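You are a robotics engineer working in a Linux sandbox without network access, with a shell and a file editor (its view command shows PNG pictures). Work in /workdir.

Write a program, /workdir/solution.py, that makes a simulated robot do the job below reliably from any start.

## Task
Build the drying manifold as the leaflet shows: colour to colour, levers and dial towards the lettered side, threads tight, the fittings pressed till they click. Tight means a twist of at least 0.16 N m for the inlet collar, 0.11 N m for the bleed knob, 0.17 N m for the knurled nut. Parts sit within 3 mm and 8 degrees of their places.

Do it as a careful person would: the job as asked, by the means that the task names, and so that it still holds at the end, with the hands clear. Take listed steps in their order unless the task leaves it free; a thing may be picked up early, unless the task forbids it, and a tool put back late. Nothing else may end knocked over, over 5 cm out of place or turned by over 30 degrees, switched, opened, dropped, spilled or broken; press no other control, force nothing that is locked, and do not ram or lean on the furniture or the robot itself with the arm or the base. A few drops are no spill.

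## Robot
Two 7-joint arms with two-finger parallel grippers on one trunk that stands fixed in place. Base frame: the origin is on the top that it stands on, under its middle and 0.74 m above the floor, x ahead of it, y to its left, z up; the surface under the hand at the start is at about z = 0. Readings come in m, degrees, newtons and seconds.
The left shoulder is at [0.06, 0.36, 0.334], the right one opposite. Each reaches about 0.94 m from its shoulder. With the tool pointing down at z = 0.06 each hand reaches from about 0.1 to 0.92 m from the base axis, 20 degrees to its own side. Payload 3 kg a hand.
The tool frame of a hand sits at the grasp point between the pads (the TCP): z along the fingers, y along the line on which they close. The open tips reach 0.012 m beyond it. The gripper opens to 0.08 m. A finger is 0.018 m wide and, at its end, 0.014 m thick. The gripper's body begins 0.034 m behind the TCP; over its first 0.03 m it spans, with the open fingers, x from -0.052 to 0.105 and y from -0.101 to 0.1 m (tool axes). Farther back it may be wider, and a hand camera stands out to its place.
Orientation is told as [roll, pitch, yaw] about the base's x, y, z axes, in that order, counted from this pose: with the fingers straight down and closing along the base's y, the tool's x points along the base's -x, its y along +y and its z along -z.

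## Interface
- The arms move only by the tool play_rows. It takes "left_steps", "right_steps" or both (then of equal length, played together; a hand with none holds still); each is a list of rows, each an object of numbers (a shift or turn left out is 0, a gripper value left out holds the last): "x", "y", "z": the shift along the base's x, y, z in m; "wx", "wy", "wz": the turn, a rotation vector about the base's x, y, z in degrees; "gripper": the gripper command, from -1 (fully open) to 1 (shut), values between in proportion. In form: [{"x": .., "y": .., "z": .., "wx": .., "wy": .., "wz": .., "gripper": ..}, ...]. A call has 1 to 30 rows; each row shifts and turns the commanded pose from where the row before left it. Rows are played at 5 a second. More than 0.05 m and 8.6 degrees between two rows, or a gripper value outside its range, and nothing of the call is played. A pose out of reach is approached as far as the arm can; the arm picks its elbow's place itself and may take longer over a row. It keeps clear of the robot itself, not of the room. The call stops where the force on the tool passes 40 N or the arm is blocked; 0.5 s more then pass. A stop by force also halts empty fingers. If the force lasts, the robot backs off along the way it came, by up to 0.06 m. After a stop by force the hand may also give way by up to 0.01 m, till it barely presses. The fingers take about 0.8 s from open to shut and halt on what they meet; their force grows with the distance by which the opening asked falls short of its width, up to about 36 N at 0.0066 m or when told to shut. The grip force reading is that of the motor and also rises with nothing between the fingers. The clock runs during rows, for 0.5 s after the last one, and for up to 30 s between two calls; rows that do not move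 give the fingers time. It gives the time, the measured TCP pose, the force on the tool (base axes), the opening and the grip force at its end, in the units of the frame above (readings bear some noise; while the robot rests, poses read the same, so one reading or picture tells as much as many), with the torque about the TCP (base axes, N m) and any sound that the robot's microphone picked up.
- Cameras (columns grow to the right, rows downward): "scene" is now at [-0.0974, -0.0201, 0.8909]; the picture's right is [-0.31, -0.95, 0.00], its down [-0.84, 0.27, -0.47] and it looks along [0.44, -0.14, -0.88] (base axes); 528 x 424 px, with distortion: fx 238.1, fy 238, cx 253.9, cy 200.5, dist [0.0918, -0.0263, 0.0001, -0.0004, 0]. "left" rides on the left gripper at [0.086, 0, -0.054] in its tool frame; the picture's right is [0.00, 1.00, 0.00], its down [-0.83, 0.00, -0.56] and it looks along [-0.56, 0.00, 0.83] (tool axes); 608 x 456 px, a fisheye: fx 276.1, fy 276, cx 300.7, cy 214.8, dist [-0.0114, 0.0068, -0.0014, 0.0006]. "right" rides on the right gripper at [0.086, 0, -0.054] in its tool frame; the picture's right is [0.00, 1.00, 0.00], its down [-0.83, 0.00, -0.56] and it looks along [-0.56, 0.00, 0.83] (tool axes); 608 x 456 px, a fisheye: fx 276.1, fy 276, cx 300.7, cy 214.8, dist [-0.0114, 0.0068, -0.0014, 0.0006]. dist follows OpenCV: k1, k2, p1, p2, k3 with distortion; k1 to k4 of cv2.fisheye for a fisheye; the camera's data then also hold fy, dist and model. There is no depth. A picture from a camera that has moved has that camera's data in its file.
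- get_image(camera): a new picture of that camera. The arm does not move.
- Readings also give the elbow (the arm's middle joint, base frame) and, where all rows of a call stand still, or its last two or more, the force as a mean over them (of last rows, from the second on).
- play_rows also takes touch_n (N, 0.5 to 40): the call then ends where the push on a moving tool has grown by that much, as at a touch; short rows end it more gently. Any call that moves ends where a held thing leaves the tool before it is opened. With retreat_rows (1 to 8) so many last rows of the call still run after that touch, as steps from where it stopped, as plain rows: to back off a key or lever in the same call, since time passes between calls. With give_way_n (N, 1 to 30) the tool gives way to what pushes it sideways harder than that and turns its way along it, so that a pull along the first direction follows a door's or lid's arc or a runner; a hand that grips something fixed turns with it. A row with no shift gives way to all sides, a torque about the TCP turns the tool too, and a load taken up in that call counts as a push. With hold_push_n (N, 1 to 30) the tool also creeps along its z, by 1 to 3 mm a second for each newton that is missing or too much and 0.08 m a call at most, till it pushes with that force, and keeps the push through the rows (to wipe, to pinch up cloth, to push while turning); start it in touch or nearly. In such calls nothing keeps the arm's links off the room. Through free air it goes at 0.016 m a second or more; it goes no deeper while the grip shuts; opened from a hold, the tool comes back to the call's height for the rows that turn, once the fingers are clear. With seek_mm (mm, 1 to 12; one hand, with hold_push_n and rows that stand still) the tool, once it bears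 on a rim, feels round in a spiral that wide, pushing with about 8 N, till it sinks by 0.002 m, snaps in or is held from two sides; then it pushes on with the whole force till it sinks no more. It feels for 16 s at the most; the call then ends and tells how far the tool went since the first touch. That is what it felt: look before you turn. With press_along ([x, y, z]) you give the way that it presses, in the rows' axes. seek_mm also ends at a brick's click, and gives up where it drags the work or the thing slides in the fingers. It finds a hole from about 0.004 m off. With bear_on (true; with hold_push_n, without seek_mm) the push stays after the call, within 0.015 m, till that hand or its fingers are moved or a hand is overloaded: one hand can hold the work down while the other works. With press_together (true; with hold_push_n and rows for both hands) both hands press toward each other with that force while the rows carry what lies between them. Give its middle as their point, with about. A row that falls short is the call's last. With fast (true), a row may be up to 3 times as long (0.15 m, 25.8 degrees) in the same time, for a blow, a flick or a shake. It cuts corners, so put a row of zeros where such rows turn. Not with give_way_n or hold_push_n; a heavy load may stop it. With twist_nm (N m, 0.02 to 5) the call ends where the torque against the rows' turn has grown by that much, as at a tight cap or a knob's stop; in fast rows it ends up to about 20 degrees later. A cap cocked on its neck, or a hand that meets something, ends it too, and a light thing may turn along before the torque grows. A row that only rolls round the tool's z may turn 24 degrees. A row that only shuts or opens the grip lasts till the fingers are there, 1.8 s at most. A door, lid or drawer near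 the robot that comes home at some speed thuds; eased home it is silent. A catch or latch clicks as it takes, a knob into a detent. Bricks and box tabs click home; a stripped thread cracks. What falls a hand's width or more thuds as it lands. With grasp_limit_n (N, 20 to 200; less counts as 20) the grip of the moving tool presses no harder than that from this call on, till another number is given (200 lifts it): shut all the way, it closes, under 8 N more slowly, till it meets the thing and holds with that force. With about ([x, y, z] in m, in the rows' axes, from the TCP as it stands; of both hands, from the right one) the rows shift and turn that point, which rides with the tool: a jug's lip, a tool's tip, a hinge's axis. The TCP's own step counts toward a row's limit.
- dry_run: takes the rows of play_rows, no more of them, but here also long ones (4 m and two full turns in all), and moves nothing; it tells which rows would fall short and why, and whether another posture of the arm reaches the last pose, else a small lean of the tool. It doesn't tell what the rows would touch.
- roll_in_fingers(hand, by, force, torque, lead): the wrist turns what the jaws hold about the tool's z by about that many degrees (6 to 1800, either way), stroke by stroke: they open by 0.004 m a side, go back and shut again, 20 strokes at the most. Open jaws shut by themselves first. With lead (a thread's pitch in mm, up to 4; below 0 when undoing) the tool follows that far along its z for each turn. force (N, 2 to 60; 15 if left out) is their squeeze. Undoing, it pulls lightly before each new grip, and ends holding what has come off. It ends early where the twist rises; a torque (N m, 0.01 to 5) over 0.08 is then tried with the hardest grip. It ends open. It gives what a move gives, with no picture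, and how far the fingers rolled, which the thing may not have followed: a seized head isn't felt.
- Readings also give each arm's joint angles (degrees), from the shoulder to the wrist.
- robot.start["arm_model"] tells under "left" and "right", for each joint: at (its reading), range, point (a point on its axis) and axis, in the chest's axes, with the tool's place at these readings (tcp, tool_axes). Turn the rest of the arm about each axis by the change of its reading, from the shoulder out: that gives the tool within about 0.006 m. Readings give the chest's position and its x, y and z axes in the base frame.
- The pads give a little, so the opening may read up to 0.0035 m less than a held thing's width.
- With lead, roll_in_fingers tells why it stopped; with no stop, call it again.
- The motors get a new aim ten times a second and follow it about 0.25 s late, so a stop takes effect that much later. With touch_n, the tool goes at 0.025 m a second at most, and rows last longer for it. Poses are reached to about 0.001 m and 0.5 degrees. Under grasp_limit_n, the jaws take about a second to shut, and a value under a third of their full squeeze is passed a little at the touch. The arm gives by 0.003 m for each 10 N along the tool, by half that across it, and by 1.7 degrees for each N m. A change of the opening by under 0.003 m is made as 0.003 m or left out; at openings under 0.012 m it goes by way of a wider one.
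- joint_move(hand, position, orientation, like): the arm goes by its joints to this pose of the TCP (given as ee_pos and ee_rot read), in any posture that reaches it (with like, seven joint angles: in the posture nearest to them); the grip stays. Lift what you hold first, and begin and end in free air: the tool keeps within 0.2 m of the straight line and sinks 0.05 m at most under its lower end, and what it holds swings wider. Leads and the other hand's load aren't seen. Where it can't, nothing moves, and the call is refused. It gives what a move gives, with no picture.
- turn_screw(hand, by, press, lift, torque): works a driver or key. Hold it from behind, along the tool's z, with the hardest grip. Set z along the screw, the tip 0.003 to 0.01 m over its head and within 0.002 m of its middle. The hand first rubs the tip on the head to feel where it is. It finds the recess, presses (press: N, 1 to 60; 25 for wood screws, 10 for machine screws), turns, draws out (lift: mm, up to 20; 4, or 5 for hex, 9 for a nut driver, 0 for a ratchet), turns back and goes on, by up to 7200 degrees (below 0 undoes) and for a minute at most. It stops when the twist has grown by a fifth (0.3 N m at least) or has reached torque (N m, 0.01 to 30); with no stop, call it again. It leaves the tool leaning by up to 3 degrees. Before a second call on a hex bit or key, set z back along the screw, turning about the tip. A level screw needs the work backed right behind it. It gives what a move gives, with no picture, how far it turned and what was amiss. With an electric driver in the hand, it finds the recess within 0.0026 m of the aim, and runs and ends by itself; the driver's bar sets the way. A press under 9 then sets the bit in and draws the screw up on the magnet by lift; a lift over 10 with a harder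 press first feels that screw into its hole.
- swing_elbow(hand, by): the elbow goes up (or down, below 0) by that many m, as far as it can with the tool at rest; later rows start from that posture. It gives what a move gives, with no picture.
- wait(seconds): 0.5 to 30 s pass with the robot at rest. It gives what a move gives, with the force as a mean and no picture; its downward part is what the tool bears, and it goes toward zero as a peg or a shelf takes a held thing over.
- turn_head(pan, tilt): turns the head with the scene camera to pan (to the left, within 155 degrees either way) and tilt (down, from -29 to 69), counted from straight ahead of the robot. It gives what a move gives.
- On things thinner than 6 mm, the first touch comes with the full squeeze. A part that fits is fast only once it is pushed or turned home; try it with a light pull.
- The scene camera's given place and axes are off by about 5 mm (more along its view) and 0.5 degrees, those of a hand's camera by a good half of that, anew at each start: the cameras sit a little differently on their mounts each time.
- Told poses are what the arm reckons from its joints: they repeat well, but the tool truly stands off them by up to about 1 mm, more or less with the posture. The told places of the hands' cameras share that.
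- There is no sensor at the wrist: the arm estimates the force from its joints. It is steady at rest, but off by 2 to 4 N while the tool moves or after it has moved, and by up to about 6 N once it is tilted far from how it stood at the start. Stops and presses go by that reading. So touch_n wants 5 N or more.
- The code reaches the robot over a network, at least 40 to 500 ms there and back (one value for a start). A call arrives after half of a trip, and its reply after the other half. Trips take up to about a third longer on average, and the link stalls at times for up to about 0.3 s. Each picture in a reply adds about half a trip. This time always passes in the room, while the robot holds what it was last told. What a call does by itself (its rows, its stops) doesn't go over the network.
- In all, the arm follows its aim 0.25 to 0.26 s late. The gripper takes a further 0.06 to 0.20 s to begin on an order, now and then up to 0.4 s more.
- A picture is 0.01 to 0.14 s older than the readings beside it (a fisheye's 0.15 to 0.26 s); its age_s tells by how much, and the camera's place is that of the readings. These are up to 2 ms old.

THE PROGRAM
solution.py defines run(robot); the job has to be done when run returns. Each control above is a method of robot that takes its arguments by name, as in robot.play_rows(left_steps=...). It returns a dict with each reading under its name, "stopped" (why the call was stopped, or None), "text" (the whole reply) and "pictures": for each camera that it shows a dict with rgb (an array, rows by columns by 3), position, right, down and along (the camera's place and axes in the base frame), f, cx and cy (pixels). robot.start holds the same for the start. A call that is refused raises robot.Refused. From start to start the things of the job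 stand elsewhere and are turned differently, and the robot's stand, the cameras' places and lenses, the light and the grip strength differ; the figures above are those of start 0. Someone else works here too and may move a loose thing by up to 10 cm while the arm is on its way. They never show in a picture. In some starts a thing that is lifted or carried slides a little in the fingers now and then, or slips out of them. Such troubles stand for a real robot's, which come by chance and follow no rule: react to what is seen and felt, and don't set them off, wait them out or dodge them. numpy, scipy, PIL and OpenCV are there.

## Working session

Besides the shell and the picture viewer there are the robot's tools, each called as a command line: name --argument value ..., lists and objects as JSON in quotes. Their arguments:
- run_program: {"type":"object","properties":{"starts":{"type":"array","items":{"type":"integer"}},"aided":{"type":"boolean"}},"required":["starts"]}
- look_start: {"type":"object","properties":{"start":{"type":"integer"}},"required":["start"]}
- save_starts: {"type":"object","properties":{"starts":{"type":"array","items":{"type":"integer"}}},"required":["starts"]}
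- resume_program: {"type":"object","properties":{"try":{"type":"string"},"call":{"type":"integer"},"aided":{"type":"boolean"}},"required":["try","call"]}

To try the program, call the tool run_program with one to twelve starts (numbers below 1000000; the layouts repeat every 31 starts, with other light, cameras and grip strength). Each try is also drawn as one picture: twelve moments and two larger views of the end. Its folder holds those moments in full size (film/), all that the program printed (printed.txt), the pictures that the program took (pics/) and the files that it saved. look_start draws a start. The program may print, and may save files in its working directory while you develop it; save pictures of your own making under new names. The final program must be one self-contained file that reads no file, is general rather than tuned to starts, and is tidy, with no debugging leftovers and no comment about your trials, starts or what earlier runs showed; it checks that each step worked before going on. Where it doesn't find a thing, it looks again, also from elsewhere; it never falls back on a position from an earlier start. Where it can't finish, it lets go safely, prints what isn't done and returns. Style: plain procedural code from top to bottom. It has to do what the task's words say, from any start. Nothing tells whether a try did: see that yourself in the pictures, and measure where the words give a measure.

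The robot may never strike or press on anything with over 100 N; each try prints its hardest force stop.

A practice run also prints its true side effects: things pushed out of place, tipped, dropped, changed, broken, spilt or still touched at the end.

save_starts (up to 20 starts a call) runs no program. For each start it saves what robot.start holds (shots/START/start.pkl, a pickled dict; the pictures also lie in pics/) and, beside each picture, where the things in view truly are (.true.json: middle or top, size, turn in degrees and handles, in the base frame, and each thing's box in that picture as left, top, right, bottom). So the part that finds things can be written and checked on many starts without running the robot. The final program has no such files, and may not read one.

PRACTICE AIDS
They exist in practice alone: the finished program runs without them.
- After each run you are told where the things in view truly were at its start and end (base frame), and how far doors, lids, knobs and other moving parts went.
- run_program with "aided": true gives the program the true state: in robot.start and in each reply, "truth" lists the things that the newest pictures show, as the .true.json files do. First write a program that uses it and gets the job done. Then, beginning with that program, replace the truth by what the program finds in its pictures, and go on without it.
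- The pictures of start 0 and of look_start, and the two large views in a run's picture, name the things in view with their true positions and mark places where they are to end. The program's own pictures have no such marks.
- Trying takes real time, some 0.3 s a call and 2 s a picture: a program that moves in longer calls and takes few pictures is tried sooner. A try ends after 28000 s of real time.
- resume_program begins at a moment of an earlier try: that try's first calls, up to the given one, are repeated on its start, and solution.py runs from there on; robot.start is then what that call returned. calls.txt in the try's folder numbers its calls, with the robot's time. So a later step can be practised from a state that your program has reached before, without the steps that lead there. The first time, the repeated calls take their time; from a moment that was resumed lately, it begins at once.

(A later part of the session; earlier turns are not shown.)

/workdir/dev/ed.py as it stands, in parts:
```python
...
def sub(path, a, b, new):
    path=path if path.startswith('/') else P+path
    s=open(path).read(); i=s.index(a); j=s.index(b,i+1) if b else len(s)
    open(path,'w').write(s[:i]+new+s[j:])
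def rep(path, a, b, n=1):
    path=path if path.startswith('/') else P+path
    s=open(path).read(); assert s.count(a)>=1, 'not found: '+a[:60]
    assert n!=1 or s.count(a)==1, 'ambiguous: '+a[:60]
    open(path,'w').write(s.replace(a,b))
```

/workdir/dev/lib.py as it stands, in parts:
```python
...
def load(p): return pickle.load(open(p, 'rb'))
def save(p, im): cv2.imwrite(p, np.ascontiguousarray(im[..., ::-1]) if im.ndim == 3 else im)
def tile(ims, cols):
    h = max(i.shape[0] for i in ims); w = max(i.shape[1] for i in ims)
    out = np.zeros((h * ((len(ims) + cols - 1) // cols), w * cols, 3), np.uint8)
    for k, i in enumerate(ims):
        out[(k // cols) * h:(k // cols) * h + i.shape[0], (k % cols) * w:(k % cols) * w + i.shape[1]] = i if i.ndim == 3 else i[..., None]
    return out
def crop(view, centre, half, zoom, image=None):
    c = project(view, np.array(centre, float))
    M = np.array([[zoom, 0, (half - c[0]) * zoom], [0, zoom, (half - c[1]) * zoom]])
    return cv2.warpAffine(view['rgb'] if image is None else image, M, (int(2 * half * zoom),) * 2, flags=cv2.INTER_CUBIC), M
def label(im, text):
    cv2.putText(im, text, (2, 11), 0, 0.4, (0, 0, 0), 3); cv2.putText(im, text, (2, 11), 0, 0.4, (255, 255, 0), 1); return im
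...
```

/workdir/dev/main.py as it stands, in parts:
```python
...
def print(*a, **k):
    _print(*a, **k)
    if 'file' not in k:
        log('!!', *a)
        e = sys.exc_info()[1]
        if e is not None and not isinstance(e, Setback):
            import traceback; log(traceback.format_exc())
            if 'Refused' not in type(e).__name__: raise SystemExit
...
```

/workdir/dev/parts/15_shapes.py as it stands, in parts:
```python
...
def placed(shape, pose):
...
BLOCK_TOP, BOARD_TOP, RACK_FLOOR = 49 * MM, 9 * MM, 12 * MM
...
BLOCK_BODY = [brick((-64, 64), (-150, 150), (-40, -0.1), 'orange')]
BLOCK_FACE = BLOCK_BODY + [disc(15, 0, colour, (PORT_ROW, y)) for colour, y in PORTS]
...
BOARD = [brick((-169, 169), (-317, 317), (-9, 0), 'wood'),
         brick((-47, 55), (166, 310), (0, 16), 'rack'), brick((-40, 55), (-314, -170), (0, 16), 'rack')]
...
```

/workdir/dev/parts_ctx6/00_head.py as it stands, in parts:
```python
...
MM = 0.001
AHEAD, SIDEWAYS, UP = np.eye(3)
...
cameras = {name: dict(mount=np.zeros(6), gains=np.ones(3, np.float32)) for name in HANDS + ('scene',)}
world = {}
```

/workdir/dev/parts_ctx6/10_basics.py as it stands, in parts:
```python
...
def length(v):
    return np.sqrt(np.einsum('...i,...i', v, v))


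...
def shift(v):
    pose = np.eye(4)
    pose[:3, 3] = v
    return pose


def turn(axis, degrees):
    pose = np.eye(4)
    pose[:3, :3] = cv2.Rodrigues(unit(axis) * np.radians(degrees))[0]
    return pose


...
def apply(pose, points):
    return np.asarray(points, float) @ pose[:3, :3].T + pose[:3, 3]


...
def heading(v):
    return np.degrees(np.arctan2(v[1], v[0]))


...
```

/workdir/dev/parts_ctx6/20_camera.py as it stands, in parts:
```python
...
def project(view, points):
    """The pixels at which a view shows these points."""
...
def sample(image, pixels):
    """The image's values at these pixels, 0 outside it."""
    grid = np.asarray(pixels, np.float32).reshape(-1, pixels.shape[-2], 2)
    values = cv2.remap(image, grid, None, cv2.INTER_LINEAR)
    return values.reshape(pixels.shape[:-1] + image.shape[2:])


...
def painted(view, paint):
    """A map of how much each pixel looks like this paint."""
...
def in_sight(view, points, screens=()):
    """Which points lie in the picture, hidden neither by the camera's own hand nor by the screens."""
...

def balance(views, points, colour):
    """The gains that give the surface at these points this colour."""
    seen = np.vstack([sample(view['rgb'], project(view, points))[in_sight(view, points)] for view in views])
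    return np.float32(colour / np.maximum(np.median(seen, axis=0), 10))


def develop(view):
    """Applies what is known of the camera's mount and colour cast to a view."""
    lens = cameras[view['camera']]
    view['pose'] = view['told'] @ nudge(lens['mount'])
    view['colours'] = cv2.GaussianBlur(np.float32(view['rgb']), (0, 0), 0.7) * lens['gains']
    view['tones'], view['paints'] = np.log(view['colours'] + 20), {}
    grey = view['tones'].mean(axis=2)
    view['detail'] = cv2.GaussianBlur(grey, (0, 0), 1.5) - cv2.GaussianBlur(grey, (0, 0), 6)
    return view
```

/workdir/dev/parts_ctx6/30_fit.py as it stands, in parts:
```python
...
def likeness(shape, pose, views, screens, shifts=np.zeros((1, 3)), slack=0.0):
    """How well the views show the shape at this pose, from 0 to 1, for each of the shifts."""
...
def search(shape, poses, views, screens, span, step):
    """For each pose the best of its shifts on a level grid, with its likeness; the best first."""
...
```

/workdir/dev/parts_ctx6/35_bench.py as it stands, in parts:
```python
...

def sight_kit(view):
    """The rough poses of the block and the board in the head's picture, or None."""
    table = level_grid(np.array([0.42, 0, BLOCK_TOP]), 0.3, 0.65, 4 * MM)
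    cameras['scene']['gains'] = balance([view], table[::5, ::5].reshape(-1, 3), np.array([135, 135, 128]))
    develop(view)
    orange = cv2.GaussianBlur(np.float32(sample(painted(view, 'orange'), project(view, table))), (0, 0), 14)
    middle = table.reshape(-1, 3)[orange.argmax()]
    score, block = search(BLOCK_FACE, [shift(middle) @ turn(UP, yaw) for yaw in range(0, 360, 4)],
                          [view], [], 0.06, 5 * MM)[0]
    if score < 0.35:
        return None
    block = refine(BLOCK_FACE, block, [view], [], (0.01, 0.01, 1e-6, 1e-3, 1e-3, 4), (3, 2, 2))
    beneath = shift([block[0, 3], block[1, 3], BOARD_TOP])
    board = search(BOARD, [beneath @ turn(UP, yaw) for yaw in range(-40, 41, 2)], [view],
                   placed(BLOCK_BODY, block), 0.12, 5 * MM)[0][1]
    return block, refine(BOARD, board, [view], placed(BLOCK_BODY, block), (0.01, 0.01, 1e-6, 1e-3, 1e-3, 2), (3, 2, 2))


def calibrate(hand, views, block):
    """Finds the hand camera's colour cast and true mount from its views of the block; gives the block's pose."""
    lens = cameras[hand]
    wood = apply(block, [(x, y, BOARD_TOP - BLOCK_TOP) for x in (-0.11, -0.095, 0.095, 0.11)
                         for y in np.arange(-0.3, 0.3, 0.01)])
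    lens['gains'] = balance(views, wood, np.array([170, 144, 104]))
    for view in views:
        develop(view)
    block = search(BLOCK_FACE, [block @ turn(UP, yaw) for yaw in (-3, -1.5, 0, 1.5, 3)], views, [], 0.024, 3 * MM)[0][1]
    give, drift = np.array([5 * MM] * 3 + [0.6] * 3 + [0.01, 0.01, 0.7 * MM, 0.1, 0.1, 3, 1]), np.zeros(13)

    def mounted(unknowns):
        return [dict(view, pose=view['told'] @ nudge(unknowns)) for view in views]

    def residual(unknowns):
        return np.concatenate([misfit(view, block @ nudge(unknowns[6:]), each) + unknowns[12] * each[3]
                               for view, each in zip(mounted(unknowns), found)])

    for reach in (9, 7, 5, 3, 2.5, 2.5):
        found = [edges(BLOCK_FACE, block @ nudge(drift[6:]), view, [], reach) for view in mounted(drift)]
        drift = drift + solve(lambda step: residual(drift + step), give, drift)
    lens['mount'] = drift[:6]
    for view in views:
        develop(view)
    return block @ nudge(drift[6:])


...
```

look_start --start 17

```text
t: 0.0
left_ee_pos: [0.5566, -0.0565, 0.352]
left_ee_rot: [0.0, 0.0, 0.0]
left_ft_force: [0.0, 0.0, 0.0]
left_moment: [0.0, 0.0, 0.0]
left_width: 0.0799
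left_grasp_force: 0.0
left_joint angles: [32.8, 17.1, 8.3, 92.9, -2.6, 70.2, 41.6]
left_elbow: [0.1969, 0.2571, 0.6118]
right_ee_pos: [0.3615, -0.3845, 0.3417]
right_ee_rot: [0.0, 0.0, 0.1]
right_ft_force: [0.0, 0.0, 0.0]
right_moment: [0.0, 0.0, 0.0]
right_width: 0.0799
right_grasp_force: 0.0
right_joint angles: [-2.6, -46.7, -1.8, 157.9, -1.4, 68.8, -3.4]
right_elbow: [-0.114, -0.3551, 0.611]
chest position: [0.0, -0.0001, 0.3339]
chest axes: [[1.0, 0.0, 0.0], [0.0, 1.0, 0.0], [0.0, 0.0, 1.0]]
head pan, tilt: [-26.2, 62.2]
pictures: runs/023_start17/pics/000_scene.png, runs/023_start17/pics/000_right.png, runs/023_start17/pics/000_left.png
```

```bash
cd /workdir; python -c "
import cv2
im=cv2.imread('runs/023_start17/pics/000_scene.png');print(im.shape)
cv2.imwrite('/tmp/a.png',cv2.resize(im,None,fx=2,fy=2,interpolation=cv2.INTER_CUBIC) if im.shape[1]<700 else im)"; python - <<'E'
import json
for k in range(31):
    t=json.load(open(f'/workdir/shots/{k}/pics/000_scene.true.json'))
    t=t if isinstance(t,list) else t.get('things',t)
    print(k,[ (x.get('centre'),x.get('yaw')) for x in t if x['name']=='manifold block'],end='; ')
E
```

```text
(424, 528, 3)
0 [([0.405, -0.18, 0.04], -90.0)]; 1 [([0.405, 0.02, 0.04], -90.0)]; 2 [([0.405, -0.18, 0.04], -90.0)]; 3 [([0.405, -0.18, 0.04], -90.0)]; 4 [([0.405, -0.18, 0.04], -90.0)]; 5 [([0.405, -0.18, 0.04], -90.0)]; 6 [([0.405, -0.28, 0.04], -90.0)]; 7 [([0.405, -0.18, 0.04], -90.0)]; 8 [([0.405, -0.18, 0.04], -90.0)]; 9 [([0.405, -0.18, 0.04], -90.0)]; 10 [([0.405, -0.18, 0.04], -90.0)]; 11 [([0.405, -0.18, 0.04], -90.0)]; 12 [([0.405, -0.18, 0.04], -90.0)]; 13 [([0.405, -0.28, 0.04], -90.0)]; 14 [([0.405, 0.12, 0.04], -90.0)]; 15 [([0.405, -0.18, 0.04], -90.0)]; 16 [([0.405, -0.18, 0.04], -90.0)]; 17 [([0.373, -0.173,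 0.04], 92.0)]; 18 [([0.405, -0.18, 0.04], -90.0)]; 19 [([0.405, 0.02, 0.04], -90.0)]; 20 [([0.405, -0.18, 0.04], -90.0)]; 21 [([0.405, -0.03, 0.04], -90.0)]; 22 [([0.405, -0.18, 0.04], -90.0)]; 23 [([0.405, -0.18, 0.04], -90.0)]; 24 [([0.405, -0.18, 0.04], -90.0)]; 25 [([0.405, -0.18, 0.04], -90.0)]; 26 [([0.405, -0.18, 0.04], -90.0)]; 27 [([0.405, -0.18, 0.04], -90.0)]; 28 [([0.405, -0.28, 0.04], -90.0)]; 29 [([0.39, -0.176, 0.04], -93.0)]; 30 [([0.405, -0.18, 0.04], -90.0)]; 
```

View /tmp/a.png

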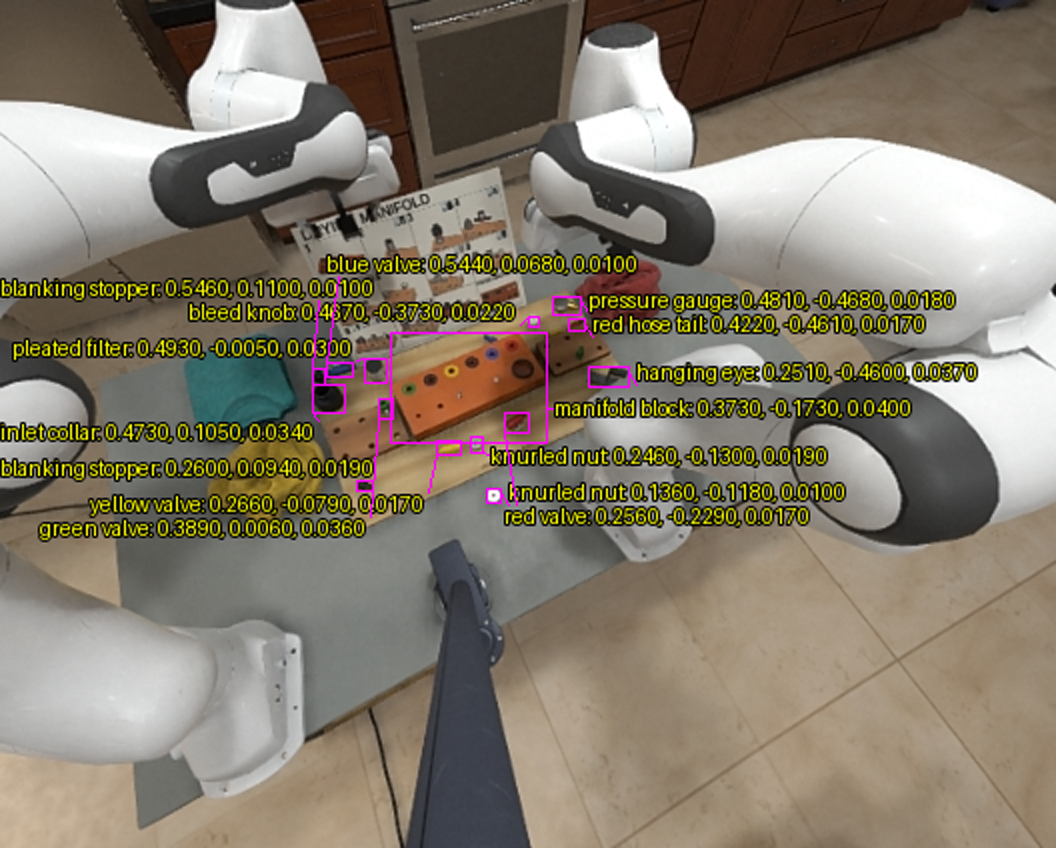

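```bash
cd /workdir; export OMP_NUM_THREADS=1 OPENBLAS_NUM_THREADS=1; cat > dev/t_kit.py <<'E'
exec(open('/workdir/dev/lib.py').read())
import json
def scene(f):
    j=json.load(open(f[:-3]+'json')); v=dict(j,rgb=cv2.imread(f)[...,::-1].copy(),camera='scene',hand=[])
    v['told']=shift(v['position']); v['told'][:3,:3]=np.stack([v['right'],v['down'],v['along']],axis=1)
    cameras['scene']['gains']=np.ones(3,np.float32)
    return develop(v)
Y={1:.02,19:.02,6:-.28,13:-.28,28:-.28,14:.12,21:-.03}
def files():
    seen=set()
    for f in sorted(glob.glob('/workdir/runs/*/pics/*scene.png')):
        s=int(re.search(r'start(\d+)',f)[1])
        if '000_' in f or int(f.split('/')[-1][:3])>12 or s in seen and '021_' not in f: continue
        seen.add(s); yield s,f
if __name__=='__main__':
  ims=[]
  for s,f in files():
    v=scene(f); t=time.time(); r=sight_kit(v)
    if r is None: print(s,'none'); continue
    print(s,f[14:25],(r[1][:2,3]-(0.358,Y.get(s%31,-.18)))*1000,heading(r[1][:3,0]).round(1),cameras['scene']['gains'],round(time.time()-t,1))
    ims.append(label(cv2.cvtColor(painted(v,'wood'),cv2.COLOR_GRAY2RGB)[60:330,100:460].copy(),str(s)))
  save('/tmp/a.png',cv2.resize(tile(ims,6),None,fx=0.7,fy=0.7,interpolation=cv2.INTER_AREA))
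E
python dev/t_kit.py
```

```text
1 004_start1/ [15.33  7.31] -0.2 [0.89 0.85 0.86] 3.5
17 010_start17 [ 9.37 -1.51] -0.4 [0.94 1.02 1.08] 3.9
6 010_start6/ [10.37  0.4 ] -0.5 [0.97 0.99 1.03] 3.9
0 011_start0/ [ 1.55 -3.09] -0.2 [0.89 0.96 1.09] 3.8
14 011_start14 [ 4.51 -1.2 ] -0.5 [1.05 1.09 1.17] 3.6
10 012_start10 [2.99 2.6 ] 0.0 [0.85 0.89 0.95] 3.6
11 012_start11 [11.11  0.67] 0.5 [1.03 1.13 1.25] 4.4
12 012_start12 [12.71 -0.44] -0.4 [0.88 0.97 1.04] 4.1
13 012_start13 [ 6.16 -4.67] 0.7 [0.83 0.88 0.97] 4.0
2 012_start2/ [ 3.51 -3.63] 0.0 [0.97 0.99 1.02] 3.8
3 012_start3/ [  8.84 -13.84] -0.2 [1.01 1.06 1.17] 4.1
4 012_start4/ [3.17 9.94] 0.0 [0.98 1.15 1.32] 3.7
5 012_start5/ [3.51 6.28] -0.2 [1.   1.12 1.24] 3.7
7 012_start7/ [9.27 5.23] 0.2 [0.91 1.04 1.21] 3.7
8 012_start8/ [ 0.57 -1.88] 0.0 [0.87 0.9  0.91] 3.8
9 012_start9/ [7.92 8.49] 0.6 [1.   1.02 1.08] 3.8
19 013_start19 [5.15 0.92] -0.2 [0.99 1.1  1.22] 3.7
20 013_start20 [4.39 6.18] -0.1 [0.76 0.8  0.8 ] 3.9
22 013_start22 [18.54 -0.99] 0.6 [0.89 1.05 1.23] 3.9
25 013_start25 [15.59  4.57] 0.7 [0.99 1.09 1.21] 4.3
27 013_start27 [4.25 6.19] 0.4 [0.91 0.98 1.09] 4.0
28 013_start28 [ 2.92 -4.07] -0.5 [0.94 0.94 0.98] 4.0
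29 013_start29 [ 6.35 -0.41] 0.9 [1.02 1.11 1.21] 4.1
31 016_start31 [-3.49  9.35] 0.8 [0.91 0.98 1.09] 4.1
33 016_start33 [ 3.44 -1.63] 0.4 [0.91 0.99 1.05] 4.0
37 016_start37 [ 9.12 -2.01] 0.0 [0.82 0.89 1.01] 4.1
41 016_start41 [3.91 0.34] 0.3 [1.02 1.14 1.28] 4.4
48 016_start48 [4.15 2.46] -0.4 [0.97 1.05 1.07] 4.6
50 016_start50 [16.4  -1.48] 0.0 [0.99 1.06 1.16] 4.1
58 016_start58 [6.01 0.97] 0.0 [0.91 0.99 1.12] 4.6
59 016_start59 [ 9.59 10.16] 0.2 [1.   1.08 1.19] 4.6
0 021_start0/ [ 1.44 -2.85] -0.2 [0.89 0.96 1.08] 4.5
1 021_start1/ [15.24  7.22] -0.2 [0.85 0.82 0.81] 4.6
10 021_start10 [3.15 2.62] 0.1 [0.85 0.9  0.95] 4.1
2 021_start2/ [ 3.62 -3.58] 0.0 [0.97 0.99 1.02] 4.1
3 021_start3/ [  8.86 -13.85] -0.2 [1.01 1.06 1.17] 4.0
4 021_start4/ [147.92   2.49] -3.5 [0.98 1.15 1.31] 4.1
5 021_start5/ [3.33 6.26] -0.3 [1.   1.12 1.24] 4.0
7 021_start7/ [9.3  5.14] 0.2 [0.91 1.04 1.21] 4.1
8 021_start8/ [ 0.44 -1.73] -0.0 [0.87 0.89 0.91] 3.9
9 021_start9/ [7.9  8.46] 0.6 [1.   1.02 1.08] 3.9
```

View /tmp/a.png

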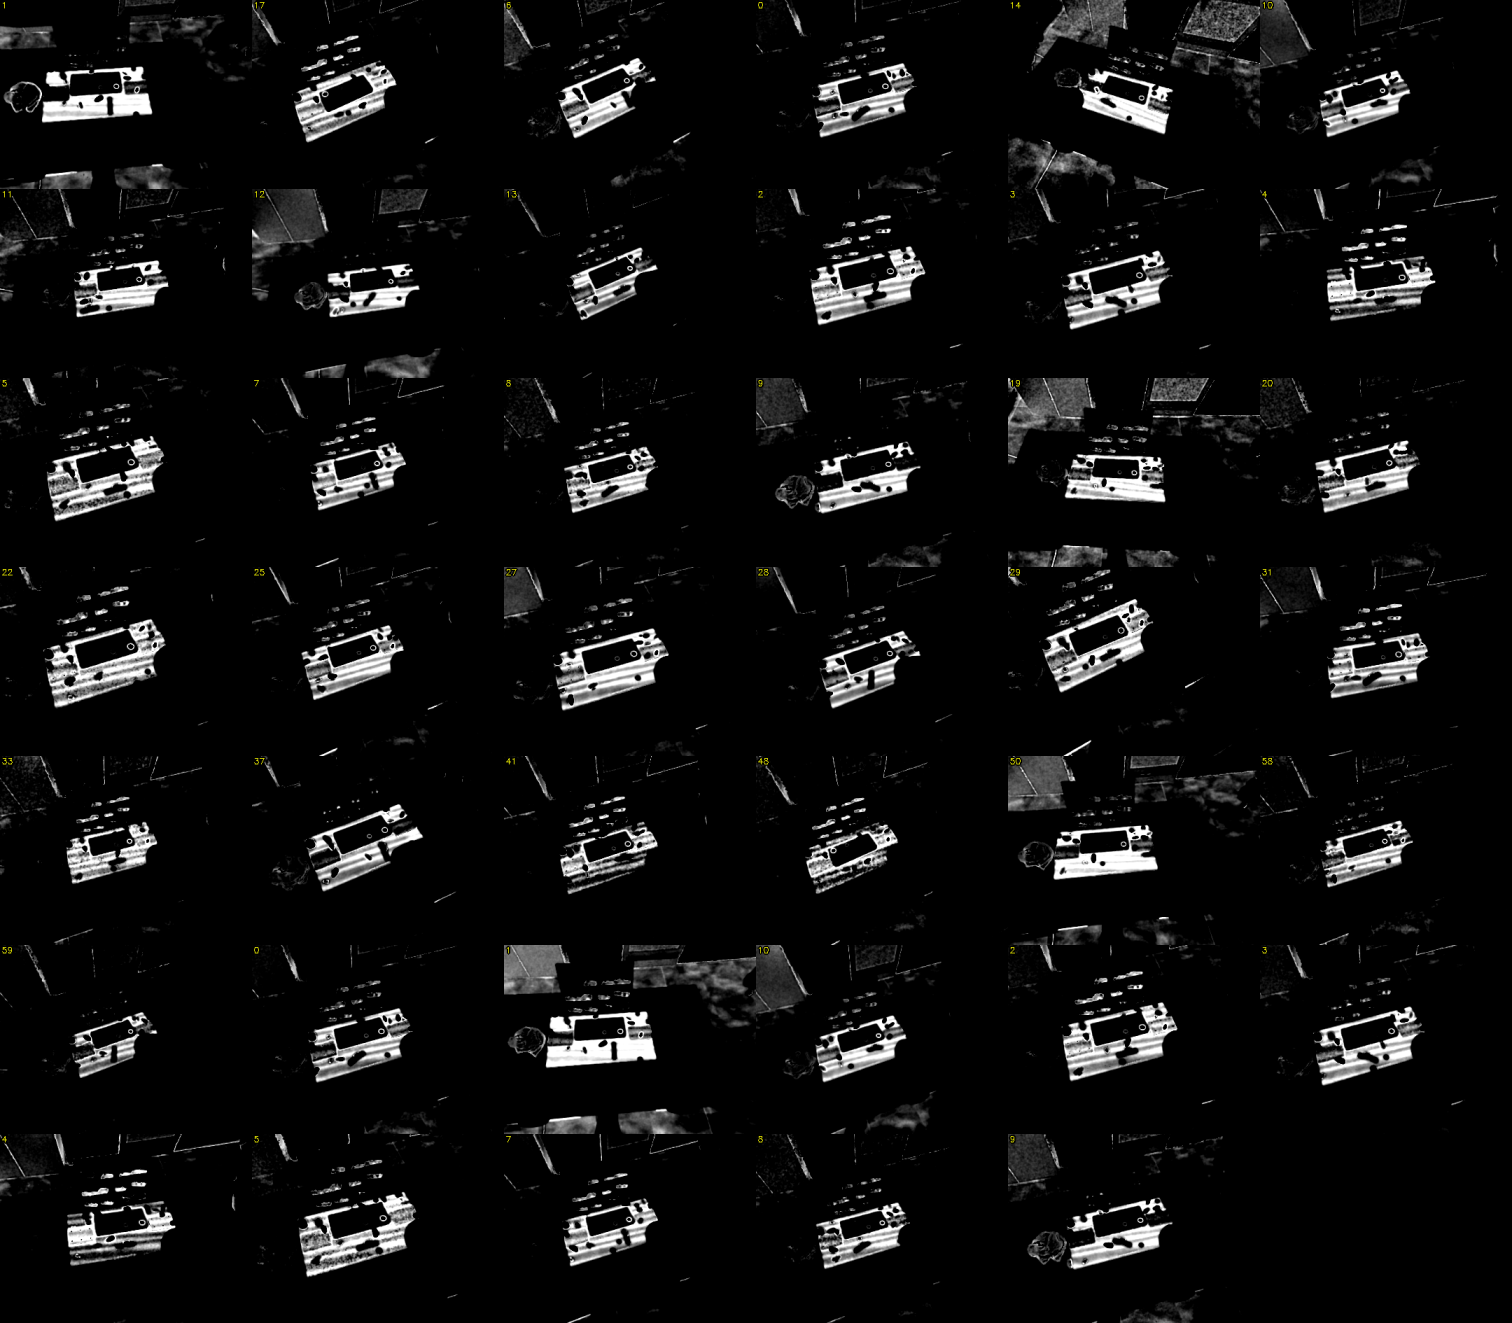

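```bash
cd /workdir; export OMP_NUM_THREADS=1 OPENBLAS_NUM_THREADS=1; cp -r dev/parts dev/parts_ctx7; cat dev/ed.py; cat > /tmp/e.py <<'E'
exec(open('/workdir/dev/ed.py').read())
rep('35_bench','''    beneath = shift([block[0, 3], block[1, 3], BOARD_TOP])
    board = search(BOARD, [beneath @ turn(UP, yaw) for yaw in range(-40, 41, 2)], [view],
                   placed(BLOCK_BODY, block), 0.12, 5 * MM)[0][1]
''','''    balance_on_wood([view], block)
    beneath = [shift([block[0, 3], block[1, 3], BOARD_TOP]) @ turn(UP, yaw) @ shift(-0.03 * AHEAD) for yaw in range(-40, 41, 2)]
    board = search(BOARD, beneath, [view], placed(BLOCK_BODY, block), 0.06, 5 * MM)[0][1]
''')
rep('35_bench','''    cameras['scene']['gains'] = balance([view], table[::5, ::5].reshape(-1, 3), np.array([135, 135, 128]))
    develop(view)
''','''    balance([view], table[::5, ::5].reshape(-1, 3), (135, 135, 128))
''')
rep('35_bench','''    lens = cameras[hand]
    wood = apply(block, [(x, y, BOARD_TOP - BLOCK_TOP) for x in (-0.11, -0.095, 0.095, 0.11)
                         for y in np.arange(-0.3, 0.3, 0.01)])
    lens['gains'] = balance(views, wood, np.array([170, 144, 104]))
    for view in views:
        develop(view)
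''','''    balance_on_wood(views, block)
''')
rep('35_bench',"    lens['mount'] = drift[:6]\n","    cameras[hand]['mount'] = drift[:6]\n")
rep('35_bench','''def sight_kit(view):''','''def balance_on_wood(views, block):
    beside = [(x, y, BOARD_TOP - BLOCK_TOP) for x in (-0.11, -0.095, 0.095, 0.11) for y in np.arange(-0.3, 0.3, 0.01)]
    balance(views, apply(block, beside), (170, 144, 104))


def sight_kit(view):''')
sub('20_camera','def balance(','def develop','''def balance(views, points, colour):
    """Sets the gains of the views' camera so that the surface at these points has this colour."""
    seen = np.vstack([sample(view['rgb'], project(view, points))[in_sight(view, points)] for view in views])
    cameras[views[0]['camera']]['gains'] = np.float32(colour / np.maximum(np.median(seen, axis=0), 10))
    for view in views:
        develop(view)


''')
E
python /tmp/e.py; python dev/t_kit.py | awk '{printf "%s | ", $0} NR%2==0 {print ""}'
```

```text
P='/workdir/dev/parts/'
def sub(path, a, b, new):
    path=path if path.startswith('/') else P+path
    s=open(path).read(); i=s.index(a); j=s.index(b,i+1) if b else len(s)
    open(path,'w').write(s[:i]+new+s[j:])
def rep(path, a, b, n=1):
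    path=path if path.startswith('/') else P+path
    s=open(path).read(); assert s.count(a)>=1, 'not found: '+a[:60]
    assert n!=1 or s.count(a)==1, 'ambiguous: '+a[:60]
    open(path,'w').write(s.replace(a,b))
1 004_start1/ [15.33  7.31] -0.2 [0.89 0.85 0.86] 4.4 | 17 010_start17 [ 9.37 -1.51] -0.4 [0.94 1.02 1.08] 4.6 | 
6 010_start6/ [10.37  0.4 ] -0.5 [0.97 0.99 1.03] 4.0 | 0 011_start0/ [ 1.55 -3.09] -0.2 [0.89 0.96 1.09] 3.9 | 
14 011_start14 [ 4.51 -1.2 ] -0.5 [1.05 1.09 1.17] 4.1 | 10 012_start10 [2.99 2.6 ] 0.0 [0.85 0.89 0.95] 3.8 | 
11 012_start11 [11.11  0.67] 0.5 [1.03 1.13 1.25] 3.9 | 12 012_start12 [12.71 -0.44] -0.4 [0.88 0.97 1.04] 4.1 | 
13 012_start13 [ 6.16 -4.67] 0.7 [0.83 0.88 0.97] 4.2 | 2 012_start2/ [ 3.51 -3.63] 0.0 [0.97 0.99 1.02] 4.1 | 
3 012_start3/ [  8.84 -13.84] -0.2 [1.01 1.06 1.17] 3.9 | 4 012_start4/ [3.17 9.94] 0.0 [0.98 1.15 1.32] 4.1 | 
5 012_start5/ [3.51 6.28] -0.2 [1.   1.12 1.24] 4.4 | 7 012_start7/ [9.27 5.23] 0.2 [0.91 1.04 1.21] 4.4 | 
8 012_start8/ [ 0.57 -1.88] 0.0 [0.87 0.9  0.91] 4.4 | 9 012_start9/ [7.92 8.49] 0.6 [1.   1.02 1.08] 4.1 | 
19 013_start19 [5.15 0.92] -0.2 [0.99 1.1  1.22] 3.9 | 20 013_start20 [4.39 6.18] -0.1 [0.76 0.8  0.8 ] 4.0 | 
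22 013_start22 [18.54 -0.99] 0.6 [0.89 1.05 1.23] 4.2 | 25 013_start25 [15.59  4.57] 0.7 [0.99 1.09 1.21] 3.8 | 
27 013_start27 [4.25 6.19] 0.4 [0.91 0.98 1.09] 3.8 | 28 013_start28 [ 2.92 -4.07] -0.5 [0.94 0.94 0.98] 3.8 | 
29 013_start29 [ 6.35 -0.41] 0.9 [1.02 1.11 1.21] 3.9 | 31 016_start31 [-3.49  9.35] 0.8 [0.91 0.98 1.09] 3.7 | 
33 016_start33 [ 3.44 -1.63] 0.4 [0.91 0.99 1.05] 4.1 | 37 016_start37 [ 9.12 -2.01] 0.0 [0.82 0.89 1.01] 4.4 | 
41 016_start41 [3.91 0.34] 0.3 [1.02 1.14 1.28] 4.2 | 48 016_start48 [4.15 2.46] -0.4 [0.97 1.05 1.07] 4.4 | 
50 016_start50 [16.4  -1.48] 0.0 [0.99 1.06 1.16] 3.9 | 58 016_start58 [6.01 0.97] 0.0 [0.91 0.99 1.12] 4.4 | 
59 016_start59 [ 9.59 10.16] 0.2 [1.   1.08 1.19] 4.1 | 0 021_start0/ [ 1.44 -2.85] -0.2 [0.89 0.96 1.08] 3.9 | 
1 021_start1/ [15.24  7.22] -0.2 [0.85 0.82 0.81] 3.6 | 10 021_start10 [3.15 2.62] 0.1 [0.85 0.9  0.95] 3.8 | 
2 021_start2/ [ 3.62 -3.58] 0.0 [0.97 0.99 1.02] 3.9 | 3 021_start3/ [  8.86 -13.85] -0.2 [1.01 1.06 1.17] 4.0 | 
4 021_start4/ [147.92   2.49] -3.5 [0.98 1.15 1.31] 4.0 | 5 021_start5/ [3.33 6.26] -0.3 [1.   1.12 1.24] 3.9 | 
7 021_start7/ [9.3  5.14] 0.2 [0.91 1.04 1.21] 4.1 | 8 021_start8/ [ 0.44 -1.73] -0.0 [0.87 0.89 0.91] 4.2 | 
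9 021_start9/ [7.9  8.46] 0.6 [1.   1.02 1.08] 4.0 | Traceback (most recent call last):
  File "/tmp/e.py", line 2, in <module>
    rep('35_bench','''    beneath = shift([block[0, 3], block[1, 3], BOARD_TOP])
    ~~~^^^^^^^^^^^^^^^^^^^^^^^^^^^^^^^^^^^^^^^^^^^^^^^^^^^^^^^^^^^^^^^^^^^^^^^^^
        board = search(BOARD, [beneath @ turn(UP, yaw) for yaw in range(-40, 41, 2)], [view],
        ^^^^^^^^^^^^^^^^^^^^^^^^^^^^^^^^^^^^^^^^^^^^^^^^^^^^^^^^^^^^^^^^^^^^^^^^^^^^^^^^^^^^^
    ...<3 lines>...
        board = search(BOARD, beneath, [view], placed(BLOCK_BODY, block), 0.06, 5 * MM)[0][1]
        ^^^^^^^^^^^^^^^^^^^^^^^^^^^^^^^^^^^^^^^^^^^^^^^^^^^^^^^^^^^^^^^^^^^^^^^^^^^^^^^^^^^^^
    ''')
    ^^^^
  File "<string>", line 8, in rep
FileNotFoundError: [Errno 2] No such file or directory: '/workdir/dev/parts/35_bench'
```

View /tmp/a.png

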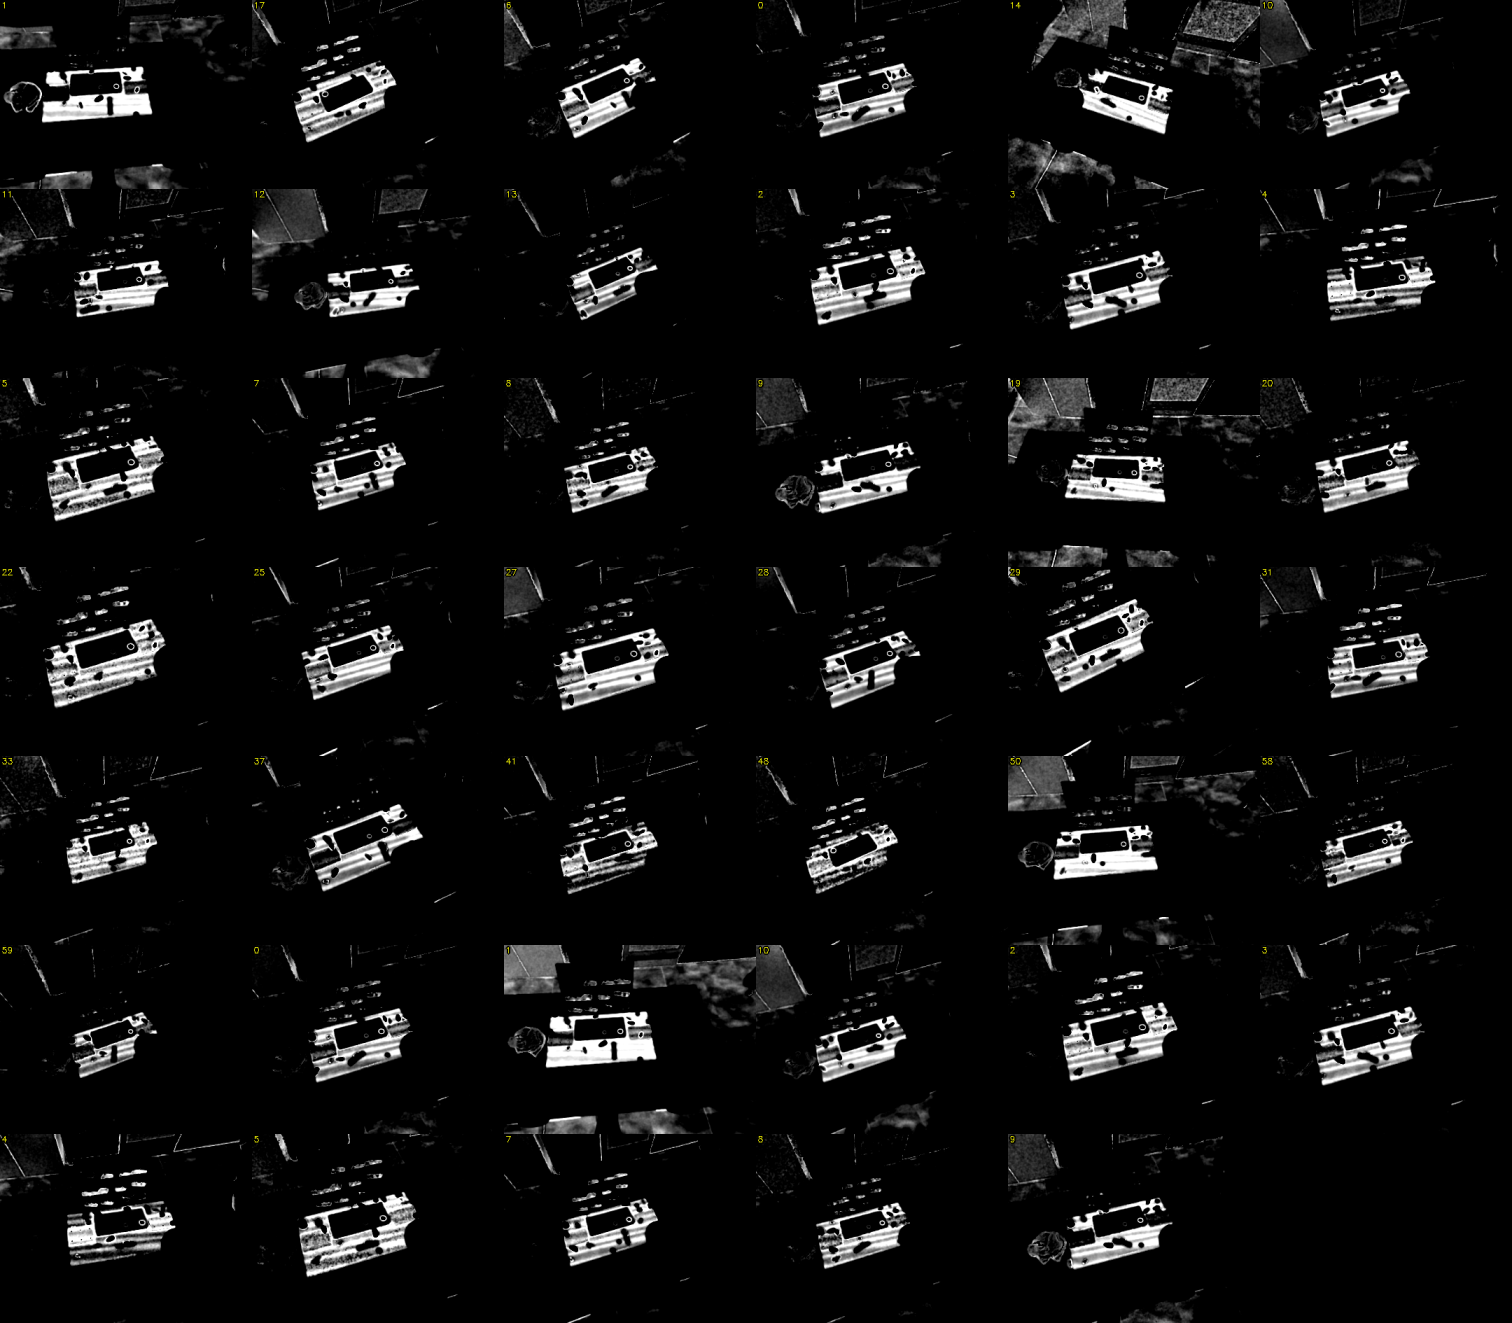

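```bash
cd /workdir; export OMP_NUM_THREADS=1 OPENBLAS_NUM_THREADS=1; sed -i "s|path=path if path.startswith('/') else P+path|path=path if path.startswith('/') else P+path.removesuffix('.py')+'.py'|" dev/ed.py; python /tmp/e.py; cat > /tmp/t.py <<'E'
__name__='x'
exec(open('/workdir/dev/t_kit.py').read())
for s,f in files():
    v=scene(f); r=sight_kit(v)
    sc=placed(BLOCK_BODY,r[0]); line=np.arange(-0.06,0.061,0.005); sh=np.array([(x,y,0) for x in line for y in line])
    l=likeness(BOARD,r[1],[v],sc,sh,2.5*MM)
    print(s,(r[1][:2,3]-(0.358,Y.get(s%31,-.18))).round(3)*1000,heading(r[1][:3,0]).round(1),f"{likeness(BOARD,r[1],[v],sc)[0]:.2f} {l.max():.2f} {l[length(sh)>0.024].max():.2f} b{likeness(BLOCK_FACE,r[0],[v],[])[0]:.2f}",end=' | ')
E
python /tmp/t.py
```

```text
1 [15.  8.] -0.2 0.66 0.66 0.48 b0.68 | 17 [ 9. -1.] -0.5 0.59 0.60 0.47 b0.57 | 6 [11.  1.] -0.4 0.51 0.52 0.39 b0.66 | 0 [ 2. -4.] 0.1 0.54 0.56 0.45 b0.64 | 14 [ 4. -2.] -0.5 0.55 0.56 0.48 b0.62 | 10 [3. 2.] 0.2 0.53 0.55 0.42 b0.60 | 11 [11.  1.] 0.5 0.53 0.54 0.44 b0.62 | 12 [13.  1.] -0.3 0.57 0.57 0.46 b0.63 | 13 [ 7. -3.] 0.8 0.49 0.51 0.42 b0.61 | 2 [ 3. -3.] 0.2 0.59 0.60 0.44 b0.66 | 3 [  9. -14.] -0.2 0.53 0.54 0.44 b0.66 | 4 [ 3. 11.] 0.4 0.57 0.59 0.46 b0.60 | 5 [3. 6.] -0.2 0.60 0.60 0.44 b0.63 | 7 [9. 6.] 0.3 0.54 0.56 0.45 b0.64 | 8 [ 1. -2.] 0.1 0.60 0.60 0.46 b0.64 | 9 [8. 8.] 0.6 0.59 0.57 0.42 b0.64 | 19 [5. 1.] -0.3 0.64 0.68 0.52 b0.61 | 20 [4. 6.] 0.0 0.58 0.60 0.47 b0.63 | 22 [18. -0.] 0.6 0.50 0.55 0.46 b0.64 | 25 [16.  5.] 0.8 0.60 0.60 0.46 b0.62 | 27 [4. 6.] 0.5 0.57 0.59 0.46 b0.66 | 28 [ 4. -4.] -0.3 0.53 0.53 0.40 b0.66 | 29 [6. 0.] 0.9 0.56 0.57 0.45 b0.64 | 31 [-4. 10.] 0.9 0.55 0.56 0.46 b0.63 | 33 [ 3. -1.] 0.5 0.57 0.59 0.45 b0.59 | 37 [ 9. -2.] 0.1 0.57 0.56 0.40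 b0.71 | 41 [5. 0.] 0.4 0.56 0.57 0.44 b0.60 | 48 [4. 3.] -0.3 0.59 0.59 0.47 b0.56 | 50 [16. -1.] 0.0 0.69 0.71 0.54 b0.63 | 58 [6. 1.] 0.3 0.56 0.56 0.44 b0.60 | 59 [11.  9.] 0.6 0.50 0.51 0.41 b0.64 | 0 [ 2. -4.] 0.1 0.53 0.56 0.45 b0.64 | 1 [15.  7.] -0.2 0.67 0.67 0.47 b0.68 | 10 [3. 2.] 0.2 0.53 0.55 0.43 b0.61 | 2 [ 3. -3.] 0.2 0.59 0.60 0.44 b0.66 | 3 [  9. -14.] -0.2 0.53 0.54 0.44 b0.65 | 4 [ 3. 11.] 0.4 0.57 0.60 0.46 b0.60 | 5 [3. 6.] -0.2 0.60 0.61 0.45 b0.63 | 7 [9. 6.] 0.3 0.53 0.56 0.45 b0.64 | 8 [ 1. -2.] 0.1 0.61 0.61 0.46 b0.63 | 9 [8. 8.] 0.6 0.58 0.56 0.42 b0.64 | 
```

```bash
cd /workdir; python dev/lg.py 021_start0 | awk '/== mount 3 nut/,/== mount 5 knob/' | grep -v joint_move | cut -c1-200 | head -90
```

```text
== mount 3 nut call 220 t 493 real 682
 confirm nut pic44 n2 0.81 at [221.9 -282.8 18.6] tilt 0 err [0.9 0.2 -0.4] tt 0
== free 3 nut call 226 t 504 real 691
 take nut left top w25 o39 cost 1.2 lean 15
 taken pic45 w23.4
 put down nut w23.4
 release rise -44.2
 confirm nut pic47 n2 0.78 at [233.8 -81.5 18.6] tilt 0 err [-0.2 -0.5 -0.4] tt 0
 take nut left top w25 o39 cost 0.0 lean 0
 taken pic48 w24.1
 regard after pic49 0.71 at [433.7 -130.5 114.6] tilt 0 err [0.7 1.5 0.6] tt 0
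 #266 l row 1: touch p[434.9 -130.3 90.1] f[-1.4, 0.6, -0.6] w24.1
 #267 l hp7 p[434.4 -130.7 89.5] f[-3.5, 2.9, 6.1] w24.1
 #268 l hp8, seek4 row 8: sank, the left: [-0.0004, 0.0008, -0.0069] p[434.1 -129.8 82.6] f[-1.6, 1.5, -0.1] w24.1
 entered rise 7.8
 #269 l hp4, give_way_n: 4 p[434.1 -129.8 82.6] f[-2.2, 2.0, 2.4] w24.1
   tw 76 76 77T3 77 76 76 76 76 77 76T3 77 76 76 76 76 77 77 76 77T3 76 76 76 76 76 76 76 76 76 76T3 76 76 77T3 76 76 76 76 76 76T2 76T2 76T3
 screwed True rolled 2195
 release rise -0.3
 inspect pic50 0.78 rise 0.8 at [434.1 -130.1 63.5] tilt 0 err [0.1 -0.1 -0.5] tt 0
== mount 4 nut call 354 t 771 real 1001
 confirm nut pic52 n2 0.69 at [172.9 -135.7 12.4] tilt 90 err [-0.1 -0.7 -0.6] tt 90
== free 4 nut call 362 t 784 real 1010
 take nut left top w25 o39 cost 0.0 lean 0
 taken pic53 w23.8
 put down nut w23.8
 #379 l row 3: touch p[234.6 -90.3 22.7] f[-0.6, 0.0, -1.1] w23.8
 release rise -31.6
 confirm nut pic55 n2 0.69 nopose true [[0.242, -0.08, 0.022], [0.434, -0.13, 0.064]]
 confirm nut pic60 n2 0.38 at [249.7 -80.2 18.6] tilt 180 err [7.7 -0.2 -3.4] tt 90
 take nut left foot w16 o30 cost 0.0 lean 0
!! nut: the fingers did not close on it
== mount 4 nut call 421 t 923 real 1103
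 confirm nut pic63 n2 0.40 at [248.6 -82.3 18.7] tilt 0 err [8.6 0.7 -3.3] tt 90
 take nut left top w25 o39 cost 1.0 lean 0
!! nut: the fingers did not close on it
== mount 4 nut call 442 t 972 real 1133
 confirm nut pic66 n2 0.40 nopose true [[0.238, -0.081, 0.021], [0.434, -0.13, 0.064]]
 confirm nut pic71 n2 0.39 at [245.9 -82.1 18.6] tilt 180 err [7.9 -1.1 -2.4] tt 90
 take nut left foot w16 o30 cost 2.0 lean 0
!! nut: the fingers did not close on it
== mount 4 nut call 481 t 1067 real 1195
 confirm nut pic74 n2 0.39 nopose true [[0.24, -0.083, 0.021], [0.434, -0.13, 0.064]]
 confirm nut pic79 n2 0.34 nopose true [[0.24, -0.083, 0.021], [0.434, -0.13, 0.064]]
 confirm nut pic93 n2 0.46 nopose true [[0.24, -0.083, 0.021], [0.434, -0.13, 0.064]]
!! nut: it cannot be looked at
survey [nut 0.52] t 1373 real 1447
== mount 4 nut call 603 t 1373 real 1447
!! nut: it cannot be looked at
== mount 4 nut call 607 t 1400 real 1456
 confirm nut pic123 n1 0.52 at [55.7 -269.7 9.6] tilt 0 err [-184.3 -186.7 -11.4] tt 90
== free 4 nut call 610 t 1407 real 1462
!! nut: no hand can get at it
== mount 4 nut call 614 t 1420 real 1469
 confirm nut pic124 n1 0.50 at [54.9 -269.3 9.7] tilt 180 err [-185.1 -186.3 -11.3] tt 90
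== free 4 nut call 617 t 1427 real 1475
!! nut: no hand can get at it
== mount 5 knob call 617 t 1427 real 1476
```

```bash
cd /workdir; export OMP_NUM_THREADS=1 OPENBLAS_NUM_THREADS=1; cat dev/t_conf.py | head -20; cat > /tmp/t.py <<'E'
exec(open('/workdir/dev/lib.py').read())
ims=[]
for n in (52,55,60,63,66,71):
    d=load(f'/workdir/runs/021_start0/confirm_{n:03d}.pkl'); cameras.update(d['cameras']); world.update(d['world'])
    t=[t for t in d['truth'] if t['name']=='knurled nut']; t=min(t,key=lambda t:t['centre'][0]); print(t)
    for v in d['views']:
        develop(v); im,M=crop(v,t['centre'],45,3); ims.append(label(im,str(n)))
save('/tmp/a.png',tile(ims,6))
E
python /tmp/t.py
```

```text
exec(open('/workdir/dev/lib.py').read())
def dumps(kinds, pat='runs/01[4-9]*/confirm_*.pkl'):
    for f in sorted(glob.glob(pat)):
        c = load(f); p = c['world']['parts'][c['i']]
        if family(p['kind']) not in kinds: continue
        world.clear(); world.update(c['world']); world.setdefault('misses', []); cameras.update(c['cameras'])
        for q in world['parts']: q.setdefault('seater', None)
        for v in c['views']: develop(v)
        yield f, c, p
read_arms(load('/workdir/shots/0/start.pkl'))
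{'name': 'knurled nut', 'centre': [0.173, -0.135, 0.013], 'size': [0.025, 0.025, 0.019], 'yaw': -90.0, 'tilt': 90, 'foot_top_z': [-0.001, 0.026]}
{'name': 'knurled nut', 'centre': [0.242, -0.08, 0.022], 'size': [0.025, 0.025, 0.019], 'yaw': -1.0, 'tilt': 90, 'foot_top_z': [0.005, 0.038]}
{'name': 'knurled nut', 'centre': [0.242, -0.08, 0.022], 'size': [0.025, 0.025, 0.019], 'yaw': -1.0, 'tilt': 90, 'foot_top_z': [0.005, 0.038]}
{'name': 'knurled nut', 'centre': [0.24, -0.083, 0.022], 'size': [0.025, 0.025, 0.019], 'yaw': 15.0, 'tilt': 90, 'foot_top_z': [0.006, 0.037]}
{'name': 'knurled nut', 'centre': [0.238, -0.081, 0.021], 'size': [0.025, 0.025, 0.019], 'yaw': -3.0, 'tilt': 90, 'foot_top_z': [0.006, 0.036]}
{'name': 'knurled nut', 'centre': [0.238, -0.081, 0.021], 'size': [0.025, 0.025, 0.019], 'yaw': -3.0, 'tilt': 90, 'foot_top_z': [0.006, 0.036]}
```

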